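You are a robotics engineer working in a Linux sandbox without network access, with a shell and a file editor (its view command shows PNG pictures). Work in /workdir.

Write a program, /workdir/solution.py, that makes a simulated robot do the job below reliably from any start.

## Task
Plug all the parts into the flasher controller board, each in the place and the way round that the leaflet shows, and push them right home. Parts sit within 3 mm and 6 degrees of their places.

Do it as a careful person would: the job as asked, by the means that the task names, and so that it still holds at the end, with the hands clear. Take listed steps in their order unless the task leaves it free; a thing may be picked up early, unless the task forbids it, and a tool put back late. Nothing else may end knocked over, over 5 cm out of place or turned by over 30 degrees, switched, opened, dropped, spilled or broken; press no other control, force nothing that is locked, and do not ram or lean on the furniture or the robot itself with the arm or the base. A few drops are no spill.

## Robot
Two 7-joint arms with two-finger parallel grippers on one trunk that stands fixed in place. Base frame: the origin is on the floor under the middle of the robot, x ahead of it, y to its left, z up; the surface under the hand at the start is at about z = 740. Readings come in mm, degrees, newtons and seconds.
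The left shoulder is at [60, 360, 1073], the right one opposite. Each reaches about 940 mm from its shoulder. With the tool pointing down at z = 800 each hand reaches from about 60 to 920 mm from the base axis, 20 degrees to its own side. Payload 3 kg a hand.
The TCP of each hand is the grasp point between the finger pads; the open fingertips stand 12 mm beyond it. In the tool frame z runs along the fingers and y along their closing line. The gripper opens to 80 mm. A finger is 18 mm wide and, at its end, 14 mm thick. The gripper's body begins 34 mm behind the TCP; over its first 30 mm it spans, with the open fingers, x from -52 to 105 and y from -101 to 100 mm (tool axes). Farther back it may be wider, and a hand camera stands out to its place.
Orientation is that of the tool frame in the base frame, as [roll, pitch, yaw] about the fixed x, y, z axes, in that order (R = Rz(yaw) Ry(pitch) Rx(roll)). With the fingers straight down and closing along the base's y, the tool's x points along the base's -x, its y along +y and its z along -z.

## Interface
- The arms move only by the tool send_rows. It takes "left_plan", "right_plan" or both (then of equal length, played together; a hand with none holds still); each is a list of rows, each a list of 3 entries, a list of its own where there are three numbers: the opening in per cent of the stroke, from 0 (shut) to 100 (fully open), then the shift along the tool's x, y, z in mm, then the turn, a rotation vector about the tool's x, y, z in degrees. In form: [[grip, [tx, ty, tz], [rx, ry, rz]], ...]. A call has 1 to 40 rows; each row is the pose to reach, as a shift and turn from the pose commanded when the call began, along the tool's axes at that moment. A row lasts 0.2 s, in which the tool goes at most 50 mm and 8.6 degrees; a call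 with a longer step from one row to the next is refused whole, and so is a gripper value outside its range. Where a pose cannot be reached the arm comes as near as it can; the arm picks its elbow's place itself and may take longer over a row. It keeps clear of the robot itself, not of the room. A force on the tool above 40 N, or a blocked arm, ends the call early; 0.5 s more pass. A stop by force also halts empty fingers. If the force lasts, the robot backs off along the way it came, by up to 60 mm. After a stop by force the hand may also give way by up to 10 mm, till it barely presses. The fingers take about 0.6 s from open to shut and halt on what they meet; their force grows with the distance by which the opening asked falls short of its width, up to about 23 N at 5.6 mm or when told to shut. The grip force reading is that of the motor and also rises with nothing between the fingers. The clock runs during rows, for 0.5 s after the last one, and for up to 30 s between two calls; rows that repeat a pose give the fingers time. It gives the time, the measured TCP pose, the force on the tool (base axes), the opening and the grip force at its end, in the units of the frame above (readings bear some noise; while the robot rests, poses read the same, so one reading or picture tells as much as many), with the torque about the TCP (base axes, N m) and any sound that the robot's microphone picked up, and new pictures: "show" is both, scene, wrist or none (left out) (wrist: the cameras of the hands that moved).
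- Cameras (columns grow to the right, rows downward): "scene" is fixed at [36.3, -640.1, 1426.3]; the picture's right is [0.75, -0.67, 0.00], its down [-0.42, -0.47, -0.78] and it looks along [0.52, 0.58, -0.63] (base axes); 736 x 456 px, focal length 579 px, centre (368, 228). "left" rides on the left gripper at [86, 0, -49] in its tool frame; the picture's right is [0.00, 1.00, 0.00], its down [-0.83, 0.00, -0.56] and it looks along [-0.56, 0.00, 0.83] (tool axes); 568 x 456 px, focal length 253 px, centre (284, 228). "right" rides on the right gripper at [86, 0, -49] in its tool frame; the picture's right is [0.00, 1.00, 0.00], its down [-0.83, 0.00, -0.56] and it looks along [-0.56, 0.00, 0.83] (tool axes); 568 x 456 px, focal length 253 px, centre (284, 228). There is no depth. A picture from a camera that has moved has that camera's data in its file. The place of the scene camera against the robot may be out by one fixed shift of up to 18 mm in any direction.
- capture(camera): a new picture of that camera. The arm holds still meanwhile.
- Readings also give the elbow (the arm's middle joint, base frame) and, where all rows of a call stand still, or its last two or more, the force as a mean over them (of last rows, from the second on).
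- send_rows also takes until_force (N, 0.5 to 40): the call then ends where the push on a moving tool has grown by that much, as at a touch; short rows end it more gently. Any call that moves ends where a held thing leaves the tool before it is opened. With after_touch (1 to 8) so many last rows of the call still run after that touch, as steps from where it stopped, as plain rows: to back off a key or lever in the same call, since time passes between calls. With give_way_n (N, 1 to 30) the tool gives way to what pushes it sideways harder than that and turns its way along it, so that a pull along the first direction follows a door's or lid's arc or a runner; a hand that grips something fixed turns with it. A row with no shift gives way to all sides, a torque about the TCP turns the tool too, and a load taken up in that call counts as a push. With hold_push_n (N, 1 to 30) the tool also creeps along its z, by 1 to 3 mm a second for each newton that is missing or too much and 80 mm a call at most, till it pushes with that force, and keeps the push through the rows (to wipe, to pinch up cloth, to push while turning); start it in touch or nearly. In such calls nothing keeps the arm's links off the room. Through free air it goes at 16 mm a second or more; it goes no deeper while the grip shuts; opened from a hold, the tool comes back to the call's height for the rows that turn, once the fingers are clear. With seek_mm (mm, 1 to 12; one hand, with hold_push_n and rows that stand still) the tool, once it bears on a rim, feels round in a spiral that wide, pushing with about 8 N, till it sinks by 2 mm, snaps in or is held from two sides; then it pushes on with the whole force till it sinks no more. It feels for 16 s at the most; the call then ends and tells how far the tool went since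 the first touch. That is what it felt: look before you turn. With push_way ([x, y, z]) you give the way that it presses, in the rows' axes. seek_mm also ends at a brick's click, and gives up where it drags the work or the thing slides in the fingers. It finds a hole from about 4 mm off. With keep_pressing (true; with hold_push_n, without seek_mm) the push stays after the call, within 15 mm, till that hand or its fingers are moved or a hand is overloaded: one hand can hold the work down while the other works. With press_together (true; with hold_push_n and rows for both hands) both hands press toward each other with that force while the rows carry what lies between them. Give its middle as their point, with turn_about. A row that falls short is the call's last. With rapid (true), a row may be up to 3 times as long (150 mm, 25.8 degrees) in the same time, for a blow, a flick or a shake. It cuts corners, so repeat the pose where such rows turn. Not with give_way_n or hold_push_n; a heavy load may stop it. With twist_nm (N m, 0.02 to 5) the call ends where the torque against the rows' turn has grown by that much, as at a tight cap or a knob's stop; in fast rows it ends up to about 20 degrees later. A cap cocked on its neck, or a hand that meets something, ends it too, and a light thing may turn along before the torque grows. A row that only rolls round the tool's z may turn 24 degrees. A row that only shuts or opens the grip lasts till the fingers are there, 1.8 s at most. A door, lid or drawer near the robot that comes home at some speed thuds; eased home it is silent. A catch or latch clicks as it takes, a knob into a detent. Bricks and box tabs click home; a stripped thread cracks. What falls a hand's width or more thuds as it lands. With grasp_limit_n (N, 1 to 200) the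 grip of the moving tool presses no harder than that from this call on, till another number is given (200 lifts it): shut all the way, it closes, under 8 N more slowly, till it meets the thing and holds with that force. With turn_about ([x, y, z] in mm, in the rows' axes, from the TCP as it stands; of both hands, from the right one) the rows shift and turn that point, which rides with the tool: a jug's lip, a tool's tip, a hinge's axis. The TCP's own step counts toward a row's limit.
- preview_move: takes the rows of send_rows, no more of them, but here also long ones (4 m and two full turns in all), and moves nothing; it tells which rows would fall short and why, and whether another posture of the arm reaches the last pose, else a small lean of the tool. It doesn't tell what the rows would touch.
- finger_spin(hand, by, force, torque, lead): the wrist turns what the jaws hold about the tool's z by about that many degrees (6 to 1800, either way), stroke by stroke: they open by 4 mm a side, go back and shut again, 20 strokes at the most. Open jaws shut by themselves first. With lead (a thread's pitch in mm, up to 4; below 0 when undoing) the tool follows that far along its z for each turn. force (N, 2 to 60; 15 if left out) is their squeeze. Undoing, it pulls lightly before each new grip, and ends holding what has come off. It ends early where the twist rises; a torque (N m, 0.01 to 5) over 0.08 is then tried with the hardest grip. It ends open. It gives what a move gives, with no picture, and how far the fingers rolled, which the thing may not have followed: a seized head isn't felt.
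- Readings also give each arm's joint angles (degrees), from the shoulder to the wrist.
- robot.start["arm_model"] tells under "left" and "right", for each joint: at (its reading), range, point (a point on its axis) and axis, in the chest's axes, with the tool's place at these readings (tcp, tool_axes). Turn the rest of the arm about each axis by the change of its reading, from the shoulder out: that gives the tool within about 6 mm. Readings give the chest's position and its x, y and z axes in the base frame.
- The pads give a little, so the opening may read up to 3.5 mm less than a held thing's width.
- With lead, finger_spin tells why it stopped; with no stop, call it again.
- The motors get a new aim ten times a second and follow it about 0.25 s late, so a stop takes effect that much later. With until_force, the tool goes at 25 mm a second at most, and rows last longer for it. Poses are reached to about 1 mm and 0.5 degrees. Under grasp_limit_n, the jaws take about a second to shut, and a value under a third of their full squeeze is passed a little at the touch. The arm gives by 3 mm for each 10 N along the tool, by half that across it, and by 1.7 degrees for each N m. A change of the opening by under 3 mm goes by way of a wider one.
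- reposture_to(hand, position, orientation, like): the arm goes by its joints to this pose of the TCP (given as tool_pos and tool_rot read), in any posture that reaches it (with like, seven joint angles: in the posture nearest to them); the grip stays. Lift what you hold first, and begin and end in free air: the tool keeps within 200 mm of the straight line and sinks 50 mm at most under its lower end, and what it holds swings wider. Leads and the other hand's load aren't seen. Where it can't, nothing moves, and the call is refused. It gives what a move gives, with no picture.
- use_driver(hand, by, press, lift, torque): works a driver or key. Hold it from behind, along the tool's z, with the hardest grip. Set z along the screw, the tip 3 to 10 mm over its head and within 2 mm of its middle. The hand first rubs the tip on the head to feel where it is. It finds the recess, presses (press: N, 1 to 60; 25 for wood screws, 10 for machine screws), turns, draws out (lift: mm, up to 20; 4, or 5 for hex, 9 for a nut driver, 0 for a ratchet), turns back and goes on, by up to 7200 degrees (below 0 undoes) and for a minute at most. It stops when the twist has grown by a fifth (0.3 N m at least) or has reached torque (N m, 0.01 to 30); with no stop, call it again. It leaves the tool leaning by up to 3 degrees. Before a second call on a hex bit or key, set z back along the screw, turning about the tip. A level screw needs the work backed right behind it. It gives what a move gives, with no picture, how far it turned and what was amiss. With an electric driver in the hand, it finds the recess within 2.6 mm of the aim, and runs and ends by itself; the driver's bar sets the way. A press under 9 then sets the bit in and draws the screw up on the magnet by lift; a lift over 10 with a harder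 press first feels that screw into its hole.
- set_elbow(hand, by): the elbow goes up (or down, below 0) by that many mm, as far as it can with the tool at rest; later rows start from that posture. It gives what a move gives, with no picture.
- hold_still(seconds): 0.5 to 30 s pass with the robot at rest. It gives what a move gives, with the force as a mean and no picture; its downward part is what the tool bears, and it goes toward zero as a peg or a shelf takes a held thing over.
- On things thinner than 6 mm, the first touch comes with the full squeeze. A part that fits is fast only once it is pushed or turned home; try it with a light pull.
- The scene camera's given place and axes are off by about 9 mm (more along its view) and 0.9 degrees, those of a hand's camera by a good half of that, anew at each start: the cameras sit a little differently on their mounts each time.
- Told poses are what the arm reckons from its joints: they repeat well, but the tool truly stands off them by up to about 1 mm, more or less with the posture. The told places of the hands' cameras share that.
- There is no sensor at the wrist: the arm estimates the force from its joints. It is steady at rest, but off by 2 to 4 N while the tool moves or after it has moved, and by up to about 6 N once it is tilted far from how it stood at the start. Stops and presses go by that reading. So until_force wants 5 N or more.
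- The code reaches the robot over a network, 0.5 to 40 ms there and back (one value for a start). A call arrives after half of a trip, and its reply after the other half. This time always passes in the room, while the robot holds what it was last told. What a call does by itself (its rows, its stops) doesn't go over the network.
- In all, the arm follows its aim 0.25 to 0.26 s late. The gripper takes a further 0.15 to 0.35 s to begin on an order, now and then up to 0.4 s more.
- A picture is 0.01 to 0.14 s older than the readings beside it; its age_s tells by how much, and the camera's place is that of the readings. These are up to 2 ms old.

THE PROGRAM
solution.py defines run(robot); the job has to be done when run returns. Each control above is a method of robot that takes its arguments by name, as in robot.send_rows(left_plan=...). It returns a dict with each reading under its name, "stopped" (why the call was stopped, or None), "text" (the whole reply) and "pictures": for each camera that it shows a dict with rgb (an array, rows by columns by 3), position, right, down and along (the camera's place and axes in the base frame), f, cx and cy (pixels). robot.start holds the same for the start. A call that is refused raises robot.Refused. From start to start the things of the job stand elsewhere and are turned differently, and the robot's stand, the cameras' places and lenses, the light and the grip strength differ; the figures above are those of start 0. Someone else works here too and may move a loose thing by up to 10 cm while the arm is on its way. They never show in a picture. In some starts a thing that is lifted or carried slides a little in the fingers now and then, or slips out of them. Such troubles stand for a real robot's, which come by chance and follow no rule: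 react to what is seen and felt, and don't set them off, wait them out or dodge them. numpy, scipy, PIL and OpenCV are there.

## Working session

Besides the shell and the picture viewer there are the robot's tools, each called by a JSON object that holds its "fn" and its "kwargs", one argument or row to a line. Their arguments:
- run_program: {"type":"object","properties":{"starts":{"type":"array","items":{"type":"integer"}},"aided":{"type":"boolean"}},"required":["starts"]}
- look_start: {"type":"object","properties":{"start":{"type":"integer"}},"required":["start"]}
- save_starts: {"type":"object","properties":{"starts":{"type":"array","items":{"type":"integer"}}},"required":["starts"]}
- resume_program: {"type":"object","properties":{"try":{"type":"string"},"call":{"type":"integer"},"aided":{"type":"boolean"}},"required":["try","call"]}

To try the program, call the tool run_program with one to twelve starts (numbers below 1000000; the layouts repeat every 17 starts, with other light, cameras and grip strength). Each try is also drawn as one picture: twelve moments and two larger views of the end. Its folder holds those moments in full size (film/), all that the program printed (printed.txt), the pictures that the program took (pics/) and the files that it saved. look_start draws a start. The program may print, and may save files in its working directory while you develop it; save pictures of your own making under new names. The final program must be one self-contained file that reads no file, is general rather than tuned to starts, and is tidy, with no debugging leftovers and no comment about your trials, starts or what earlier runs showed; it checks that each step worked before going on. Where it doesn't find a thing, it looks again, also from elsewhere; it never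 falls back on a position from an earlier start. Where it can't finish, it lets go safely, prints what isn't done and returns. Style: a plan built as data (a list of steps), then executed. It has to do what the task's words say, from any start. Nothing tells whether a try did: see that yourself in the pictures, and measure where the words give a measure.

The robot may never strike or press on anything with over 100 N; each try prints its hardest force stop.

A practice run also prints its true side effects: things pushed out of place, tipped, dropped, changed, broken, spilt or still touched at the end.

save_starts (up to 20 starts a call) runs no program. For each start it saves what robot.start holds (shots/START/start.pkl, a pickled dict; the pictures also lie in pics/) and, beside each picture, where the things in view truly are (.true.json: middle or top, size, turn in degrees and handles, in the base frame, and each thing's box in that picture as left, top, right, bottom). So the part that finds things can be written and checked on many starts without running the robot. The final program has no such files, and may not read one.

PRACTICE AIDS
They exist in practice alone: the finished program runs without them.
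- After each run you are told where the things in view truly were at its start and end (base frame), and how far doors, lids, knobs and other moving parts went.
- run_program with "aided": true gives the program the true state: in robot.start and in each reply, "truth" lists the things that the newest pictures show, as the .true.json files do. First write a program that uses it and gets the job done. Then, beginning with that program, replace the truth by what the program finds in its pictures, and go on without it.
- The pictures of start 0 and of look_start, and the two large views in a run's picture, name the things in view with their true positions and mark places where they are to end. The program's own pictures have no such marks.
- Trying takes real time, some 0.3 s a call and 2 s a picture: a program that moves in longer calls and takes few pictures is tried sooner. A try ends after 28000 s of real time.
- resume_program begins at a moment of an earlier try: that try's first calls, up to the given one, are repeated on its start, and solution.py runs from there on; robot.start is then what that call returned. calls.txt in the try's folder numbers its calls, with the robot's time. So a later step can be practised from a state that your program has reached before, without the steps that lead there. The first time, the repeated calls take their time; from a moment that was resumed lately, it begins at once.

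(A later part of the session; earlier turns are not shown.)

```bash
cd /workdir; cat src/h_plan.py
```

```text
# ----------------------------------------------------------------------------------------------
# Planning how a part is taken and put
# ----------------------------------------------------------------------------------------------

HOVER = 50.0
RELEASE = 6.0
EASY_REACH = 560.0
PLAIN_TILTS = (-30, -15, 0, 15, 30)
SKEWS = tuple(skew for skew in range(-80, 91, 10) if skew)
TIPPING_TILTS = (-44, -40, -36, -33, -30, -27, 38, 42, 45, 48, 50, 52, 55, 58)


@dataclass(eq=False)
class Scene:
    """What is known to be on the bench.

    placed: the kind of part in each socket that is done. free: the cells where a part may be set down.
    """
    board: Thing
    placed: dict
    fittings: list = field(default_factory=list)
    loose: list = field(default_factory=list)
    clutter: Boxes = field(default_factory=Boxes)
    free: np.ndarray = None

    def __post_init__(self):
        self.level = self.board.pose[2, 3] - BOARD_HEIGHT
        self.bench = Thing(BENCH, shift(0, 0, self.level))

    def board_shows_in(self, picture):
        corners = apply(self.board.pose, list(itertools.product((-80, 80), (-40, 40), [0])))
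        return picture.inside(picture.project(corners)).all()

    def home(self, socket):
        return self.board.pose @ shift(SOCKETS[socket][0])

    def things(self, *left_out):
        placed = [Part(kind.model, self.home(socket), kind=kind) for socket, kind in self.placed.items()]
        return [thing for thing in (self.bench, self.board, *self.fittings, *placed, *self.loose) if thing not in left_out]

    def obstacles(self, *left_out):
        """The boxes of everything but the bench itself."""
        return sum((thing.boxes for thing in self.things(self.bench, *left_out)), self.clutter + TRUNK)

    def spots(self, near, obstacles):
        """Roomy places on the bare bench, well apart, those in easy reach and near a point first."""
        inland = cv2.distanceTransform(np.pad(np.uint8(self.free), 1), cv2.DIST_L2, 3)[1:-1, 1:-1] * CELL
        places = CELLS[::2, ::2][inland[::2, ::2] > 60]
        places = np.c_[places, np.full(len(places), self.level)]
        room = obstacles.distances(places + 10 * Z).min(1)
        costs = np.hypot(1.5 * (places[:, 0] - EASY_REACH), places[:, 1] - near[1]) - 5 * np.minimum(room, 70)
        chosen = []
        for number in np.argsort(costs):
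            if len(chosen) < 7 and room[number] > 38 and all(math.dist(places[number], other) > 80 for other in chosen):
                chosen.append(places[number])
        return chosen


@dataclass(eq=False)
class Grasp:
    """A way to take a part. square: whether the pads lie flat on the hold, and not across its corners.

    pick: the tool's pose. held: the part's pose in the tool's axes once it is pinched.
    """
    hold: Hold
    square: bool
    pick: np.ndarray
    held: np.ndarray
    width: float
    worth: float
    opening: float = 0.0


@dataclass(eq=False)
class Move:
    """A part's way to a goal pose: into its socket, or to a spot from which that is easier."""
    arm: Arm
    grasp: Grasp
    goal: np.ndarray
    plugs_in: bool
    course: "Course" = None


def pinched(held, hold):
    """A part's pose in the tool's axes, squared up and centred as the closing fingers leave it."""
    frame = held @ hold.frame
    axis = frame[:3, 1] * np.sign(frame[1, 1])
    squaring = turn(unit(np.cross(axis, Y)), angle_between(axis, Y))
    return shift(frame[:3, 3] * (1, 0, 1)) @ squaring @ shift(-frame[:3, 3]) @ held


def grasps_of(part, tilts, skews=(0,)):
    """All ways to pinch a part where it lies, with the fingers closing level."""
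    corners = apply(part.pose, part.model.corners)
    for hold, half_turn, skew in itertools.product(part.kind.holds, (0, 180), skews):
        frame = part.pose @ hold.frame
        if abs(frame[2, 1]) > 0.3:
            continue
        yaw = bearing(frame[:3, 1]) - 90 + half_turn + skew
        level = inverse(shift(frame[:3, 3]) @ turn(Z, yaw))
        box = apply(level @ frame, list(itertools.product(*zip(-hold.size / 2, hold.size / 2))))
        face, foot = cv2.convexHull(np.float32(box[:, ::2])), corners[:, 2].min() - frame[2, 3]
        across = apply(level, corners)[:, 1] if skew else box[:, 1]
        width, aside = np.ptp(across), (across.min() + across.max()) / 2
        depths = np.arange(max(foot + 0.3, box[:, 2].min() - 2), box[:, 2].max() - 2, 2.0)[::-1][:8]
        for tilt in tilts:
            pad = apply(tool_pose((0, 0, 0), 0, tilt), np.insert(PAD_OUTLINE, 1, 0, axis=1))[:, ::2]
            lean = math.sin(math.radians(tilt))
            for depth, along in itertools.product(depths, np.arange(-3, 13.1, 2) * np.sign(lean) if tilt else (0,)):
                offset = np.array([along, depth - pad[:, 1].min()])
                area, patch = cv2.intersectConvexConvex(np.float32(pad + offset), face)
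                if area > 0.2 * min(cv2.contourArea(face), 180):
                    pick = inverse(level) @ tool_pose((offset[0], aside, offset[1]), 0, tilt)
                    held = inverse(pick) @ part.pose
                    middle = apply(inverse(level @ part.pose), np.insert(patch.mean(axis=(0, 1)), 1, 0))
                    worth = 2 * math.log(min(area, 170)) - 0.15 * math.hypot(*middle[:2]) - 2 * abs(math.sin(math.radians(2 * skew)))
                    yield Grasp(hold, not skew, pick, held if skew else pinched(held, hold), width, worth)


def comfort(tool, fingers, obstacles, level):
    """How roomy and easy a pose of the hand is; minus infinity where it would touch something."""
    tilt, body, fingers = tool_tilt(tool), HAND_BODY.at(tool), fingers.at(tool)
    over_bench, tips_over_bench = body.lowest - level, fingers.lowest - level
    if over_bench < 2.5 or tips_over_bench < -0.6:
        return -np.inf
    finger_gap = fingers.gap(obstacles, 5)
    body_gap = min(body.gap(obstacles, 14), over_bench) if finger_gap > 0.9 else 0
    if body_gap < 2.5:
        return -np.inf
    return math.log(finger_gap) + math.log(body_gap) + 0.1 * min(tips_over_bench, 4) - abs(tilt) / 50


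def has_room(tool, fingers, scene):
    """Whether the hand would touch nothing at a pose."""
    hand = (HAND_BODY + fingers).at(tool)
    return hand.lowest > scene.level - 4 and hand.gap(scene.obstacles()) > -1.5


def awkwardness(arm, tool):
    """What counts against an arm for a pose: reaching across, and turning its wrist far."""
    yaw = wrap(tool_yaw(tool) + 65 * arm.side) - 65 * arm.side
    return max(60 - arm.side * tool[1, 3], 0) / 200 + (abs(yaw + 20 * arm.side) / 150) ** 2


def hover_over(tool):
    return raised(tool, HOVER)


def routes(start, goal, boxes, obstacles):
    """Paths that go up, across and down with boxes that ride with the tool kept clear; the lowest first."""
    short = wrap(tool_yaw(goal) - tool_yaw(start))
    margin = min(15, *(max(boxes.at(where).gap(obstacles), 3) + 4 for where in (start, goal)))
    swings = [short] + [short - math.copysign(360, short)] * (abs(short) > 30)
    for level in min(start[2, 3], goal[2, 3]) + np.array([0, 25, 55, 100, 160, 230]):
        above, over = (raised(where, max(level - where[2, 3], 0)) for where in (start, goal))
        for swing, upright in itertools.product(swings, (False, True)):
            halfway = tool_pose((above + over)[:3, 3] / 2, tool_yaw(start) + swing / 2)
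            legs = [(above, halfway, swing / 2), (halfway, over, swing / 2)] if upright else [(above, over, swing)]
            across = [where for leg in legs for where in glide(*leg)]
            if all(boxes.at(where).gap(obstacles) >= margin for where in across):
                yield [where for leg in (glide(start, above), across, glide(over, goal)) for where in leg + leg[-1:]]


@dataclass(eq=False)
class Course:
    """A hand's path, with the postures in which its arm gets through, as they are first and last; false if none.

    caution: 1 for a plan, which needs something to spare, and 0 for a move that is about to be made.
    """
    arm: Arm
    obstacles: Boxes
    level: float
    path: list
    first: np.ndarray
    last: np.ndarray
    caution: int

    @classmethod
    def from_here(cls, arm, scene, left_out=None):
        joints = arm.joints[None]
        return cls(arm, scene.obstacles(left_out) + arm.keep_out, scene.level, [arm.tool], joints, joints, 0)

    @classmethod
    def afresh(cls, arm, scene, tool, left_out=None):
        """Begins at the ready pose for another pose, in any posture."""
        joints = arm.postures_at(arm.ready_for(tool))
        return cls(arm, scene.obstacles(left_out) + arm.keep_out, scene.level, [arm.ready_for(tool)], joints, joints, 1)

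    def __bool__(self):
        return len(self.first) > 0

    def along(self, path):
        """Keeps the postures that reach all along a path, whip no joint round and keep the links clear."""
        linkage, first, last = self.arm.linkage, self.first, self.last
        for target in path:
            joints, good = linkage.solve(last, target, 3)
            links = linkage.links(joints)
            room = np.minimum(self.obstacles.distances(links).min(1).reshape(-1, 3), links[..., 2] - self.level).min(1)
            good &= (np.abs(joints - last).max(1) < 26 - 3 * self.caution) & (linkage.spare(joints) > 2 + 4 * self.caution)
            good &= room > LINK_RADIUS + 8 * self.caution
            first, last = first[good], joints[good]
            if not good.any():
                break
        return replace(self, path=self.path + path, first=first, last=last)

    def to(self, goal, carried, dip=0.0):
        """Goes on to a pose with the fingers and what they hold, so that the tool can go down by dip from there."""
        dive = glide(goal, raised(goal, -dip))
        for path in itertools.islice(routes(self.path[-1], goal, HAND_BODY + carried, self.obstacles), 8 * bool(self)):
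            further = self.along(path + dive + dive[::-1] + [goal])
            if further:
                return replace(further, path=self.path + path)
        return replace(self, first=self.first[:0], last=self.last[:0])

    def over(self, tool, carried):
        return self.to(hover_over(tool), carried, HOVER)

    def away(self, carried):
        return self.to(self.arm.ready_for(self.path[-1]), carried)


class Planner:
    """Finds the next move for one part."""

    def __init__(self, scene, arms, part, socket, tried):
        self.scene, self.arms, self.part, self.tried = scene, arms, part, tried
        self.left_out, self.obstacles, self.level = part, scene.obstacles(part), scene.level
        self.homes = [scene.home(socket) @ turn(Z, yaw) for yaw in part.kind.turns]
        self.visited = {}

    def near(self, where):
        return self.obstacles.within(where[:3, 3], 330)

    def picks(self, grasps):
        """The grasps for which there is room, with the opening to come with; the best of each direction."""
        best, around = {}, self.near(self.part.pose)
        for grasp in sorted(grasps, key=lambda grasp: -grasp.worth):
            key = round(tool_yaw(grasp.pick)), round(tool_tilt(grasp.pick))
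            record = best[key].worth if key in best else -np.inf
            if grasp.worth + 6 <= record or not any(arm.reaches(grasp.pick) for arm in self.arms):
                continue
            rating, margin = max((comfort(grasp.pick, finger_boxes(round(grasp.width + 2 * margin)), around, self.level)
                                  + math.log(margin), margin) for margin in (2, 4.5))
            rating -= 2 * sum(np.abs(step_between(grasp.pick, pick)).max() < 10 for pick in self.tried
                              if distance(grasp.pick, pick) < 10)
            if grasp.worth + rating > record:
                best[key] = replace(grasp, worth=grasp.worth + rating, opening=grasp.width + 2 * margin)
        return list(best.values())

    def put_comfort(self, grasp, goal, around):
        put = goal @ inverse(grasp.held)
        fingers = finger_boxes(round(grasp.width)) + finger_boxes(round(grasp.width + RELEASE))
        return comfort(put, fingers, around, self.level) if -48 < tool_tilt(put) < 66 and abs(put[2, 1]) < 0.1 else -np.inf

    def first_leg(self, arm, grasp):
        """The course up to where the part is taken."""
        key = arm.name, grasp.pick.tobytes()
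        if key not in self.visited:
            course = Course.afresh(arm, self.scene, grasp.pick, self.left_out)
            self.visited[key] = course.over(grasp.pick, finger_boxes(round(grasp.opening)))
        return self.visited[key]

    def works(self, move):
        """Gives a move its course to the part, on to the goal and away; tells whether there is one."""
        fingers = finger_boxes(round(move.grasp.width))
        carried = fingers + self.part.model.boxes.at(move.grasp.held)
        course = self.first_leg(move.arm, move.grasp)
        move.course = course.over(move.goal @ inverse(move.grasp.held), carried).away(fingers)
        return bool(move.course)

    def ranked(self, options, plugs_in):
        """Moves for pairs of grasp and goal with their ratings, the best first."""
        rated_moves = [(rating - awkwardness(arm, grasp.pick) - awkwardness(arm, goal @ inverse(grasp.held)),
                        Move(arm, grasp, goal, plugs_in))
                       for rating, grasp, goal in options if rating > -np.inf for arm in self.arms
                       if arm.reaches(grasp.pick) and arm.reaches(goal @ inverse(grasp.held))]
        return [move for _, move in sorted(rated_moves, key=lambda pair: -pair[0])]

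    def direct(self):
        """The best move that takes the part straight into its socket, or None."""
        around = self.near(self.homes[0])
        for tilts in ((0,), (-30, -15, 15, 30)) if self.part.upright else (TIPPING_TILTS,):
            options = []
            for home in self.homes[:2] if len(self.homes) < 3 else self.homes[::3]:
                grasps = [replace(grasp, worth=grasp.worth + self.put_comfort(grasp, home, around))
                          for grasp in grasps_of(self.part, tilts)]
                options += [(grasp.worth, grasp, home) for grasp in self.picks(grasps)]
            move = next(filter(self.works, self.ranked(options, True)[:12]), None)
            if move:
                return move
        return None

    def to_spots(self, rest, tilts, skews=(0,)):
        """Moves that work and that set the part down in the open, resting like that; the best first."""
        flat, options, tried = shift(0, 0, self.level) @ rest, [], []
        grasps = [replace(grasp, worth=grasp.worth + self.put_comfort(grasp, flat, Boxes()))
                  for grasp in grasps_of(self.part, tilts, skews)]
        grasps = (grasp for grasp in sorted(self.picks(grasps), key=lambda grasp: -grasp.worth)[:30]
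                  if any(arm.reaches(grasp.pick) and self.first_leg(arm, grasp) for arm in self.arms))
        grasps = list(itertools.islice(grasps, 8))
        spots = self.scene.spots((self.part.centre + 2 * self.homes[0][:3, 3]) / 3, self.obstacles) if grasps else []
        for number, spot in enumerate(spots):
            around = self.near(shift(spot))
            for goal in (shift(spot) @ turn(Z, yaw) @ rest for yaw in range(0, 360, 45)):
                options += [(grasp.worth + self.put_comfort(grasp, goal, around) - 0.2 * number, grasp, goal)
                            for grasp in grasps]
        for move in self.ranked(options, False):
            like_it = sum(1 + (move.goal is other.goal) for other in tried if np.allclose(move.goal[:3, :3], other.goal[:3, :3]))
            if like_it < 1 + len(tried) // 6 and len(tried) < 36 and self.first_leg(move.arm, move.grasp):
                tried.append(move)
                if self.works(move):
                    yield move

    def standing_up(self):
        stands = self.part.kind.stands and not self.part.upright
        return self.to_spots(self.part.kind.rests[0], TIPPING_TILTS) if stands else iter(())

    def shifting(self):
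        """Moves that leave the part resting as it does; or, from an awkward rest, on a broad side."""
        rests, up = self.part.kind.rests, self.part.pose[2, :3]
        as_it_lies = max(rests, key=lambda rest: rest[2, :3] @ up)
        sides = [rest for rest in rests if abs(rest[2, 2]) < 0.5]
        if up[2] < -0.5 or (up[2] > 0.5 and not self.part.kind.stands):
            return itertools.chain.from_iterable(self.to_spots(rest, TIPPING_TILTS) for rest in sides)
        return itertools.chain(self.to_spots(as_it_lies, PLAIN_TILTS), self.to_spots(as_it_lies, PLAIN_TILTS, SKEWS))

    def then(self, move):
        """The planner for the part as a move would leave it."""
        later = copy.copy(self)
        later.part = self.part.at(move.goal)
        return later

    def promising(self):
        """Moves that plug the part in or make that possible, the shortest way first; then any others."""
        yield from (move for move in self.standing_up() if self.then(move).direct())
        if self.part.kind is not BUZZER or self.part.blades_seen:
            yield from filter(None, [self.direct()])
        shifts = []
        for move in itertools.islice(self.shifting(), 20):
            shifts.append(move)
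            if self.then(move).direct() or any(self.then(move).standing_up()):
                yield move
        yield from itertools.chain(self.standing_up(), shifts)

    def next_move(self):
        return next(self.promising(), None)
```

```bash
cd /workdir; cat src/i_look.py
```

```text
# ----------------------------------------------------------------------------------------------
# Looking over the bench
# ----------------------------------------------------------------------------------------------

# A camera's places about a point on the bench, for the left arm: ahead, to the left, height, yaw and tilt.
TOUR = ((-110, 290, 280, 0, 34), (0, 290, 270, 0, 12), (0, 140, 270, 0, 12), (-110, 130, 280, 0, 34),
        (-110, -10, 240, 0, 25), (-60, 110, 200, -60, 10))
CLOSE_VIEWS = ((-30, 0, 200, 0, 25), (-95, 25, 155, -15, 0), (-15, 80, 165, -80, 8))
# The hand's poses for seeing under a buzzer, the best first: tilt, height, and how far back it stays.
PEEKS = ((-30, 28, 0), (-30, 28, 40), (-20, 20, 40), (-10, 15, 80), (-30, 42, 20))
PEEK_OPENING = 50
WORK_AREA = (420, 270)
SURE = 0.5


class NoWay(Trouble):
    """An arm can't get to a pose."""


class BoardMoved(Trouble):
    """The board isn't where it was found."""


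def camera_at(position, yaw, tilt):
    """The tool's pose that puts its camera at a place."""
    return shift(position - apply(tool_pose((0, 0, 0), yaw, tilt), CAMERA_PLACE)) @ tool_pose((0, 0, 0), yaw, tilt)


def loosened(part, sigmas):
    """The thing as a guess, with deviations along the base's axes about its middle."""
    if getattr(part, "kind", None) in (KNOB, BUZZER) and part.upright:
        sigmas = (*sigmas[:5], 0.01)
    return replace(part, doubt=doubt_of(part.pose, sigmas, shift(part.centre)))


class Workplace:
    """The two arms, of which one works while the other is parked, and what they have seen.

    leads: places where a part that is missing is likeliest to be.
    """

    def __init__(self, robot, needed):
        reading = dict(robot.start)
        self.arms = [Arm(robot, name, reading) for name in ("left", "right")]
        self.needed, self.scene, self.leads = needed, None, []

    def withdraw(self, arm):
        """Takes a hand up to its ready pose, or else straight up."""
        if self.scene and arm.tool[2, 3] < READY_HEIGHT - 10:
            course = Course.from_here(arm, self.scene).away(arm.fingers)
            arm.move(course.path[1:] if course else glide(arm.tool, raised(arm.tool, 130)))

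    def park(self, *arms):
        for arm in arms:
            if distance(arm.tool, arm.parking) > 20:
                self.withdraw(arm)
                arm.reposture(arm.parking, PARKED_JOINTS)

    def switch_to(self, arm):
        self.park(self.arms[self.arms[0] is arm])

    def set_out(self, course):
        """Brings an arm into the posture in which a course begins; by way of the parking pose if need be."""
        arm = course.arm
        self.switch_to(arm)
        self.withdraw(arm)
        try:
            arm.reposture(course.path[0], course.first[0])
        except Trouble:
            self.park(arm)
            arm.reposture(course.path[0], course.first[0])

    def go(self, arm, goal, dip=0.0, left_out=None):
        """Takes a hand to a pose through free air, in another posture if need be."""
        self.switch_to(arm)
        course = Course.from_here(arm, self.scene, left_out).to(goal, arm.fingers, dip)
        if not course:
            course = Course.afresh(arm, self.scene, goal, left_out).to(goal, arm.fingers, dip)
            if not course:
                raise NoWay(f"the {arm.name} arm has no way there")
            self.set_out(course)
        arm.move(course.path[1:])

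    def go_over(self, arm, tool, left_out=None):
        self.go(arm, hover_over(tool), HOVER, left_out)

    def views_about(self, arm, point, views):
        """Pictures of a point from those of the camera's places that the hand can get to."""
        arm.opening, foot, pictures = FULL_OPENING, np.r_[point[:2], self.scene.level], []
        for ahead, aside, height, yaw, tilt in views:
            with contextlib.suppress(NoWay):
                self.go(arm, camera_at(foot + (ahead, aside * arm.side, height), yaw * arm.side, tilt))
                pictures.append(arm.picture())
        return pictures

    def views_of(self, arm, point):
        """Pictures of a point under a hand, as they are asked for: from where it is, then from either side."""
        tool = arm.tool
        yield arm.picture()
        for yaw in (40, -40):
            course = Course.from_here(arm, self.scene).to(shift(point + 15 * Z) @ turn(Z, yaw) @ shift(-point) @ tool, arm.fingers)
            if course:
                arm.move(course.path[1:])
                yield arm.picture()

    def best_visit(self, rated_tools, fingers, arms):
        """The best arm and pose among rated poses, with room and reach taken into account; or None."""
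        obstacles = self.scene.obstacles()
        roomy = [(rating + comfort(tool, fingers, obstacles, self.scene.level), tool) for rating, tool in rated_tools]
        options = sorted(((rating - awkwardness(arm, tool), arm, tool) for rating, tool in roomy for arm in arms
                          if rating > -np.inf and arm.reaches(tool)), key=lambda option: -option[0])
        return next(((arm, tool) for _, arm, tool in options[:40]
                     if Course.afresh(arm, self.scene, tool).over(tool, fingers)), None)

    def first_look(self):
        """Finds the board from high up, and gives the pictures."""
        for ahead, aside, height, tilt in ((520, 260, 1200, 25), (400, 200, 1150, 10), (560, 200, 1150, 34)):
            pictures = []
            for arm in self.arms:
                tool = camera_at((ahead, aside * arm.side, height), 0, tilt)
                self.withdraw(arm)
                arm.reposture(tool, arm.postures_at(tool)[0])
                if arm.opening < FULL_OPENING:
                    arm.grip(FULL_OPENING)
                pictures.append(arm.picture())
            board = next(filter(None, map(find_board, pictures)), None)
            if board:
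                self.scene = Scene(board, self.scene.placed if self.scene else {})
                for picture in pictures:
                    picture.camera.tint = tint_of(picture, board)
                    picture.develop()
                self.scene.fittings = find_fittings(pictures, board, self.scene.bench)
                return pictures
        raise Trouble("the board is nowhere to be seen")

    def survey(self):
        """Calibrates the cameras and finds what is on the bench."""
        pictures = self.first_look()
        for arm in self.arms:
            pictures += self.views_about(arm, self.scene.board.pose[:3, 3], TOUR)
        yaws = bearing(self.scene.board.pose[:3, 0]) + np.arange(-4, 5, 2)
        sightings = [(picture, inverse(picture.pose) @ board.pose, board.doubt) for picture in pictures
                     if self.scene.board_shows_in(picture) for board in [find_board(picture, yaws)] if board]
        if len(sightings) < 3:
            raise Trouble("the board shows in too few pictures")
        calibrate(sightings)
        for arm in self.arms:
            centre_on_pads(arm.camera, pictures)
        self.scene = Scene(Thing(BOARD, calibrate(sightings)), self.scene.placed)
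        self.take_stock(pictures)
        self.search()

    def take_stock(self, pictures):
        scene = self.scene
        scene.fittings = find_fittings(pictures, scene.board, scene.bench)
        self.leads = self.look_for_missing(pictures)
        solid = [thing for thing in scene.things(scene.bench) if thing.model is not TAPE]
        scene.clutter, scene.free = map_clutter(pictures, scene.bench, solid)

    def in_work_area(self, place):
        return np.all(np.abs(apply(inverse(self.scene.board.pose), place)[:2]) < WORK_AREA)

    def note(self, part, instead_of=None):
        """Enters a part in the scene."""
        scene = self.scene
        scene.loose = [other for other in scene.loose if other is not instead_of] + [part]
        scene.clutter = scene.clutter.only(scene.clutter.distances(part.centre)[0] > part.model.radius + CELL)
        return part

    def forget(self, part):
        self.scene.loose = [other for other in self.scene.loose if other is not part]

    def missing(self):
        """The kinds of which fewer parts are known than needed."""
        known = [*self.scene.placed.values(), *(part.kind for part in self.scene.loose)]
        return [kind for kind in KINDS if known.count(kind) < self.needed.count(kind)]

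    def look_for_missing(self, pictures):
        """Enters the missing parts that the pictures show, and gives the places where they leave doubt."""
        found = find_parts(self.missing(), pictures, self.scene.things(), self.in_work_area)
        for part in found:
            if part.merit > SURE and part.kind in self.missing():
                self.note(part)
        return [part.centre for part in found if part.merit <= SURE]

    def search(self):
        """Looks for the missing parts from close by: at the leads, on the holders, then all over."""
        places = [*self.leads, *(thing.centre for thing in self.scene.fittings if thing.model is HOLDER)]
        grid = apply(self.scene.board.pose, list(itertools.product((-330, -110, 110, 330), (-170, 0, 160), [0])))
        self.leads = []
        for place in places + sorted(grid, key=lambda place: np.linalg.norm(place - [*places, grid[0]][0])):
            if self.missing():
                self.look_for_missing(self.views_about(self.arms[int(place[1] < 0)], place, CLOSE_VIEWS))

    def look_at(self, arm, part):
        """Checks that a part under a hand lies where it should, and gives it as seen from there."""
        pictures, others = [], self.scene.things(part)
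        for picture in self.views_of(arm, part.centre):
            pictures.append(picture)
            seen = fitted(loosened(part, (2.5, 2.5, 0.5, 1, 1, 4)), pictures, others)
            if not 0.3 < seen.merit < 0.62:
                break
        if seen.merit < SURE - 0.05:
            self.forget(part)
            self.leads.append(part.centre)
            raise Trouble("it isn't where it was")
        if len(pictures) > 1:
            self.go(arm, pictures[0].tool, HOVER)
        seen.blades_seen &= np.linalg.norm(seen.centre - part.centre) < 3.5
        return self.note(seen, instead_of=part)

    def registered(self, picture, others):
        """The picture with its hand's pose corrected by where it shows the board."""
        board, around = self.scene.board, [*self.scene.things(self.scene.board), *others]
        found = fit(loosened(board, (2, 2, 2, 0.3, 0.3, 0.5)), [picture], around, (7, 4, 2, 1.5))
        if edge_support(found, [picture], around) < 0.2:
            raise BoardMoved("the board isn't where it was")
        return picture.taken_from(board.pose @ inverse(found.pose) @ picture.tool)

    def peeks(self, buzzer, taken, yaw):
        """Rated poses with a clear sight of a buzzer's blades, new in direction and best at a slant to that yaw."""
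        others, foot = self.scene.things(buzzer), np.r_[buzzer.centre[:2], buzzer.boxes.lowest]
        for (rank, (tilt, height, back)), way in itertools.product(enumerate(PEEKS), range(0, 360, 15)):
            tool = shift(foot + height * Z) @ turn(Z, way) @ tool_pose((-back, 0, 0), 0, tilt)
            sight = foot + 2 * Z - apply(tool, CAMERA_PLACE)
            clear = cast(others, apply(tool, CAMERA_PLACE), unit(sight)[None])[0][0] > np.linalg.norm(sight)
            if clear and all(abs(wrap(way - tool_yaw(other))) > 20 for other in taken):
                slant = abs(abs(wrap(2 * (way - yaw))) / 2 - 30) if taken else 0
                yield -0.7 * rank - slant / 20 - (abs(wrap(way - tool_yaw(taken[-1]))) / 150 if taken else 0), tool

    def find_blades(self, buzzer):
        """Looks under a standing buzzer from several sides, and gives it with its yaw if that shows."""
        evidence, taken, margin = np.zeros(len(BLADE_YAWS)), [], 0.0
        while len(taken) < 5 and (len(taken) < 2 or margin < 0.3):
            peeks = self.peeks(buzzer, taken, BLADE_YAWS[evidence.argmax()])
            found = self.best_visit(peeks, finger_boxes(PEEK_OPENING), self.arms)
            if not found:
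                break
            arm, tool = found
            arm.opening = PEEK_OPENING
            self.go_over(arm, tool)
            before, buzzer = buzzer, self.look_at(arm, buzzer)
            if np.linalg.norm(buzzer.centre - before.centre) > 3.5:
                raise Trouble("it has been moved")
            if arm.feel(tool, 8, slowly=0):
                raise Trouble("the hand met something")
            picture, others = arm.picture(), self.scene.things(buzzer)
            arm.move_to(hover_over(tool))
            evidence += blade_evidence(fit(loosened(buzzer, (1.5, 1.5, 0.5, 0.5, 0.5, 0)), [picture], others), picture, others)
            taken.append(tool)
            margin = evidence.max() - evidence[np.abs(wrap(2 * (BLADE_YAWS - BLADE_YAWS[evidence.argmax()]))) > 18].max()
        where = shift(buzzer.pose[:3, 3]) @ turn(Z, BLADE_YAWS[evidence.argmax()])
        return self.note(replace(buzzer, pose=where, blades_seen=margin > (0.12 if len(taken) > 1 else 0.3)), instead_of=buzzer)
```

```bash
cd /workdir; cat src/d_vision.py
```

```text
# ----------------------------------------------------------------------------------------------
# Pictures, and fitting models to them
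# ----------------------------------------------------------------------------------------------

def colour_features(rgb):
    """Two axes of hue and saturation, and the logarithm of brightness."""
    red, green, blue = np.moveaxis(np.asarray(rgb, np.float32), -1, 0)
    level = (red + green + blue) / 3 + 20
    return np.stack([(red - green) / level, (red + green - 2 * blue) / (1.73 * level), np.log(level)], -1)


def colour_classes():
    """Each material's mean features, and a matrix that turns an offset from them into deviations."""
    means = colour_features([colour[:3] for colour in PALETTE.values()])
    scales = []
    for (name, (*_, shade)), mean in zip(PALETTE.items(), means):
        saturation, hue = math.hypot(*mean[:2]), bearing(mean)
        least = {"bench": 0.025, "shadow": 0.035, "black": 0.07, "unknown": 0.5}.get(name, 0.04)
        sigmas = least + 0.16 * saturation, least + 0.03 * saturation, shade
        scales.append(rotation_by(Z * hue) / sigmas)
    return means, np.array(scales, np.float32)


CLASS_MEANS, CLASS_SCALES = colour_classes()


def likelihoods(features):
    """How likely features are for each material, along a new last axis."""
    flat = features.reshape(-1, 3)
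    result = np.empty((len(flat), len(PALETTE)), np.float32)
    for number, (mean, scale) in enumerate(zip(CLASS_MEANS, CLASS_SCALES)):
        offset = (flat - mean) @ scale
        result[:, number] = np.linalg.det(scale) / (1 + np.einsum("ij,ij->i", offset, offset) / 7) ** 5
    return result.reshape(*features.shape[:-1], len(PALETTE))


def hand_shape(opening):
    """What the hand hides from its own camera, in the tool's axes and a little too large."""
    half = opening / 2 - 1
    solids = [block(66, 210, (-130, -33), "unknown")]
    for side in (-1, 1):
        tip = itertools.product((-10.5, 10.5), (side * half, side * (half + 17)), (-9, 13.5))
        root = [(x, side * (half + out), z) for x in (-12.5, 12.5)
                for out, z in ((4, -7), (18, -3), (31, -22), (31, -34), (4, -34))]
        solids += [Solid(list(tip), "unknown"), Solid(root, "unknown")]
    return Model(solids, 100.0)


def pads(opening):
    """The dark finger pads, in the tool's axes."""
    outline = [(side * x, z) for side in (-1, 1) for x, z in ((9, -5.8), (9, 7), (7.6, 10), (4.6, 11.5))]
    return Model([Solid([(x, side * (opening / 2 + y), z) for x, z in outline for y in (0.4, 9.1)], "black")
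                  for side in (-1, 1)])


class Picture:
    """A picture from a hand's camera. The camera has a mount (its pose on the tool) and a tint."""

    def __init__(self, shot, camera, tool, opening):
        self.raw, self.camera, self.tool = shot["rgb"], camera, tool
        self.focal, self.middle = shot["f"], np.array([shot["cx"], shot["cy"]]) - 0.5
        self.size = np.array(self.raw.shape[1::-1])
        self.opening, self.hand = opening, [Thing(hand_shape(opening), tool)]
        coarse = np.stack(np.meshgrid(*(np.arange(0, side + 4, 4) for side in self.size)), -1)
        hidden = cast(self.hand, self.eye, self.rays(coarse.reshape(-1, 2)))[1] >= 0
        self.clear = (~hidden).reshape(coarse.shape[:2]).astype(np.float32)
        self.develop()

    def develop(self):
        """Takes out the camera's tint and the unevenness of the light."""
        self.colours = self.raw.astype(np.float32) / self.camera.tint
        self.colours *= 140 / self.bench_level()[..., None]
        self.features = colour_features(cv2.GaussianBlur(self.colours, (0, 0), 0.5))

    @property
    def pose(self):
        return self.tool @ self.camera.mount

    @property
    def eye(self):
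        return self.pose[:3, 3]

    def taken_from(self, tool):
        """The same picture with the tool put at another pose, for things that ride with the tool."""
        moved = copy.copy(self)
        moved.tool, moved.hand = tool, [Thing(part.model, tool) for part in self.hand]
        return moved

    def bench_level(self):
        """How bright the bench is, or would be, around each pixel."""
        small = cv2.resize(self.colours, None, fx=0.25, fy=0.25, interpolation=cv2.INTER_AREA)
        features, level = colour_features(small), small.mean(2)
        plain = (np.hypot(features[..., 0], features[..., 1]) < 0.035) & (level > 55)
        on_board = cv2.morphologyEx(np.uint8(features[..., 0] < -0.25), cv2.MORPH_CLOSE, np.ones((19, 19)))
        plain &= (self.clear[:len(level), :level.shape[1]] > 0) & (on_board == 0)
        usual = np.median(level[plain]) if plain.sum() > 50 else 140.0
        weight = (plain & (level > 0.5 * usual) & (level < 1.5 * usual)).astype(np.float32)
        weight = cv2.erode(weight, np.ones((2, 2)))
        local = (cv2.GaussianBlur(level * weight, (0, 0), 6) + 0.05 * usual) / (
            cv2.GaussianBlur(weight, (0, 0), 6) + 0.05)
        return cv2.resize(local.astype(np.float32), tuple(self.size))

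    def project(self, points):
        local = apply(inverse(self.pose), points)
        return self.middle + self.focal * local[..., :2] / np.maximum(local[..., 2:], 1)

    def rays(self, pixels):
        flat = (np.asarray(pixels, float) - self.middle) / self.focal
        return unit(np.concatenate([flat, np.ones_like(flat[..., :1])], -1)) @ self.pose[:3, :3].T

    def on_level(self, pixels, height):
        """Where the rays of pixels come down to a height."""
        rays = self.rays(pixels)
        return self.eye + rays * (height - self.eye[2]) / np.minimum(rays[..., 2:], -1e-3)

    def inside(self, pixels, margin=0):
        return np.all((pixels >= margin) & (pixels <= self.size - 1 - margin), axis=-1)

    def scale(self, point):
        """Pixels to a mm at a point."""
        return self.focal / max(apply(inverse(self.pose), point)[2], 1)

    def obliquity(self, point):
        """How much a ball at a point is drawn out in the picture."""
        return 1 / max(unit(point - self.eye) @ self.pose[:3, 2], 0.5)

    def coarse_shares(self):
        return self.shares(np.stack(np.meshgrid(*(np.arange(0.5, side, 2) for side in self.size)), -1))

    def shares(self, pixels):
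        """How the belief about each pixel is shared among the materials."""
        likely = likelihoods(sample(self.features, pixels))
        return likely / likely.sum(-1, keepdims=True)


def sample(image, pixels):
    """An image's values between its pixels, for an array of places."""
    flat = np.asarray(pixels, np.float32).reshape(-1, 2)
    padded = np.pad(flat, ((0, 256 - len(flat) % 256), (0, 0))).reshape(-1, 256, 2)
    values = cv2.remap(image, padded, None, cv2.INTER_LINEAR, borderMode=cv2.BORDER_REPLICATE)
    return values.reshape(-1, *image.shape[2:])[:len(flat)].reshape(*np.shape(pixels)[:-1], *image.shape[2:])


@dataclass
class Edges:
    """Points on the edges that a model shows in a picture, and the way across each in the picture."""
    points: np.ndarray
    pixels: np.ndarray
    across: np.ndarray
    weight: np.ndarray
    inner: np.ndarray
    outer: np.ndarray


def visible_edges(picture, thing, others):
    table = thing.model.edge_points
    eye = apply(inverse(thing.pose), picture.eye)
    sight = unit(table[:, :3] - eye)
    first, second = dot(table[:, 6:9], sight) < 0, dot(table[:, 9:12], sight) < 0
    crease = first & second & (dot(table[:, 6:9], table[:, 9:12]) < 0.6)
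    keep = ((first != second) | crease) & picture.inside(picture.project(apply(thing.pose, table[:, :3])), 6)
    table, sight, crease = table[keep], sight[keep], crease[keep]
    along, corner = table[:, 3:6], table[:, 6:9] + table[:, 9:12]
    outward = unit(np.cross(along, sight))
    outward *= np.where(dot(outward, corner) < 0, -1, 1)[:, None]
    points = table[:, :3] + table[:, 13:14] * (np.where(crease[:, None], unit(corner), outward) - corner)
    world, ahead, aside = (apply(thing.pose, points + way) for way in (0, 0.1 * along, 0.1 * outward))
    pixels = picture.project(world)
    tangent = picture.project(ahead) - pixels
    across = unit(tangent)[:, ::-1] * (1, -1)
    across *= np.sign(dot(across, picture.project(aside) - pixels))[:, None]

    rays = picture.rays(np.concatenate([pixels - 1.6 * across, pixels + 1.6 * across]))
    depth, material, normal = cast([*others, *picture.hand, thing], picture.eye, rays)
    own_depth, met, _ = thing.model.cast(eye, rays[:len(pixels)] @ thing.pose[:3, :3])
    (inner_depth, outer_depth), (inner, outer) = depth.reshape(2, -1), material.reshape(2, -1)
    reach = np.linalg.norm(world - picture.eye, axis=1)
    slack = 1 + 4 * reach / picture.focal
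    differ = (inner != outer) | (dot(*normal.reshape(2, -1, 3)) < 0.6)
    good = ((met == table[:, 14]) & (inner_depth > own_depth - 0.01) & (outer_depth > reach - slack) & differ
            & (outer != MATERIAL["unknown"]))
    weight = np.minimum(table[:, 12] * np.linalg.norm(tangent, axis=1) / 0.25, 1)
    weight *= np.where(inner == outer, 0.35, 1)
    return Edges(*(values[good] for values in (points, pixels, across, weight, inner, outer)))


def find_edges(picture, edges, reach):
    """How far across each edge the picture shows it, in pixels, and how clearly (0 to 1)."""
    steps = np.arange(-reach - 2, reach + 2.1, 0.5)
    line = edges.pixels[:, None] + steps[:, None] * edges.across[:, None]
    side = edges.across[:, None, ::-1] * (1, -1)
    profile = sum(sample(picture.colours, line + k * side) for k in (-0.8, 0, 0.8)) / 3
    slope = np.linalg.norm(profile[:, 5:-1] - profile[:, 1:-5], axis=2)
    level = (profile[:, 5:-1] + profile[:, 1:-5]).mean(2)[:, 1:-1] / 2
    before, here, after = slope[:, :-2], slope[:, 1:-1], slope[:, 2:]
    rows = np.arange(len(line))
    likely = likelihoods(colour_features(profile))
    share = np.sqrt(likely[rows, :, edges.inner] / likely.max(2))
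    proper = share[:, :-8] * np.where((edges.inner == edges.outer)[:, None], 1, 1 - 0.6 * share[:, 8:])
    contrast = here / (here + 10 + 0.15 * level) * (0.3 + 0.7 * proper)
    merit = np.where((here > before) & (here >= after), contrast, 0) * np.exp(-0.7 * (steps[4:-4] / reach) ** 2)
    best = rows, merit.argmax(1)
    bend = np.minimum(before[best] - 2 * here[best] + after[best], -1e-6)
    fraction = np.clip((before[best] - after[best]) / (2 * bend), -0.5, 0.5)
    return steps[4:-4][best[1]] + 0.5 * fraction, np.where(merit[best] > 0, contrast[best], 0)


def edge_slopes(picture, where, edges):
    """By how many pixels each edge moves across for a step of the model."""
    to_camera = inverse(picture.pose) @ where
    local = apply(to_camera, edges.points)
    pull = np.c_[edges.across, -dot(edges.across, local[:, :2]) / local[:, 2]] * picture.focal / local[:, 2:]
    pull = pull @ to_camera[:3, :3]
    return np.c_[pull, np.radians(np.cross(edges.points, pull))]


def fit(guess, pictures, others, reaches=(5, 3, 2, 1.5)):
    """The thing, moved within its doubt to where its edges lie on those of the pictures."""
    thing, known = guess, np.linalg.inv(guess.doubt)
    for reach in reaches:
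        slopes, offsets, weights = [np.zeros((0, 6))], [[]], [[]]
        for picture in pictures:
            edges = visible_edges(picture, thing, others)
            if len(edges.points):
                offset, clarity = find_edges(picture, edges, reach)
                slopes.append(edge_slopes(picture, thing.pose, edges))
                offsets.append(offset)
                weights.append(edges.weight * clarity * 3)
        slopes, offsets, weights = np.vstack(slopes), np.concatenate(offsets), np.concatenate(weights)
        pull_back, step = known @ step_between(guess.pose, thing.pose), np.zeros(6)
        for width in reach * np.array([1, 0.6, 0.4, 0.3, 0.3]):
            weighted = slopes.T * (weights / (1 + ((offsets - slopes @ step) / width) ** 2))
            doubt = np.linalg.inv(weighted @ slopes + known)
            step = doubt @ (weighted @ offsets - pull_back)
        thing = replace(guess, pose=nudged(thing.pose, step), doubt=doubt)
    return thing


def edge_support(thing, pictures, others):
    """How clearly the pictures show the thing's edges where they should be (0 to 1)."""
    found, total = 0.0, 3.0
    for picture in pictures:
        edges = visible_edges(picture, thing, others)
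        if len(edges.points):
            offset, clarity = find_edges(picture, edges, 1.5)
            found += edges.weight @ (clarity * np.exp(-0.5 * (offset / 0.7) ** 2))
            total += edges.weight.sum()
    return found / total
```

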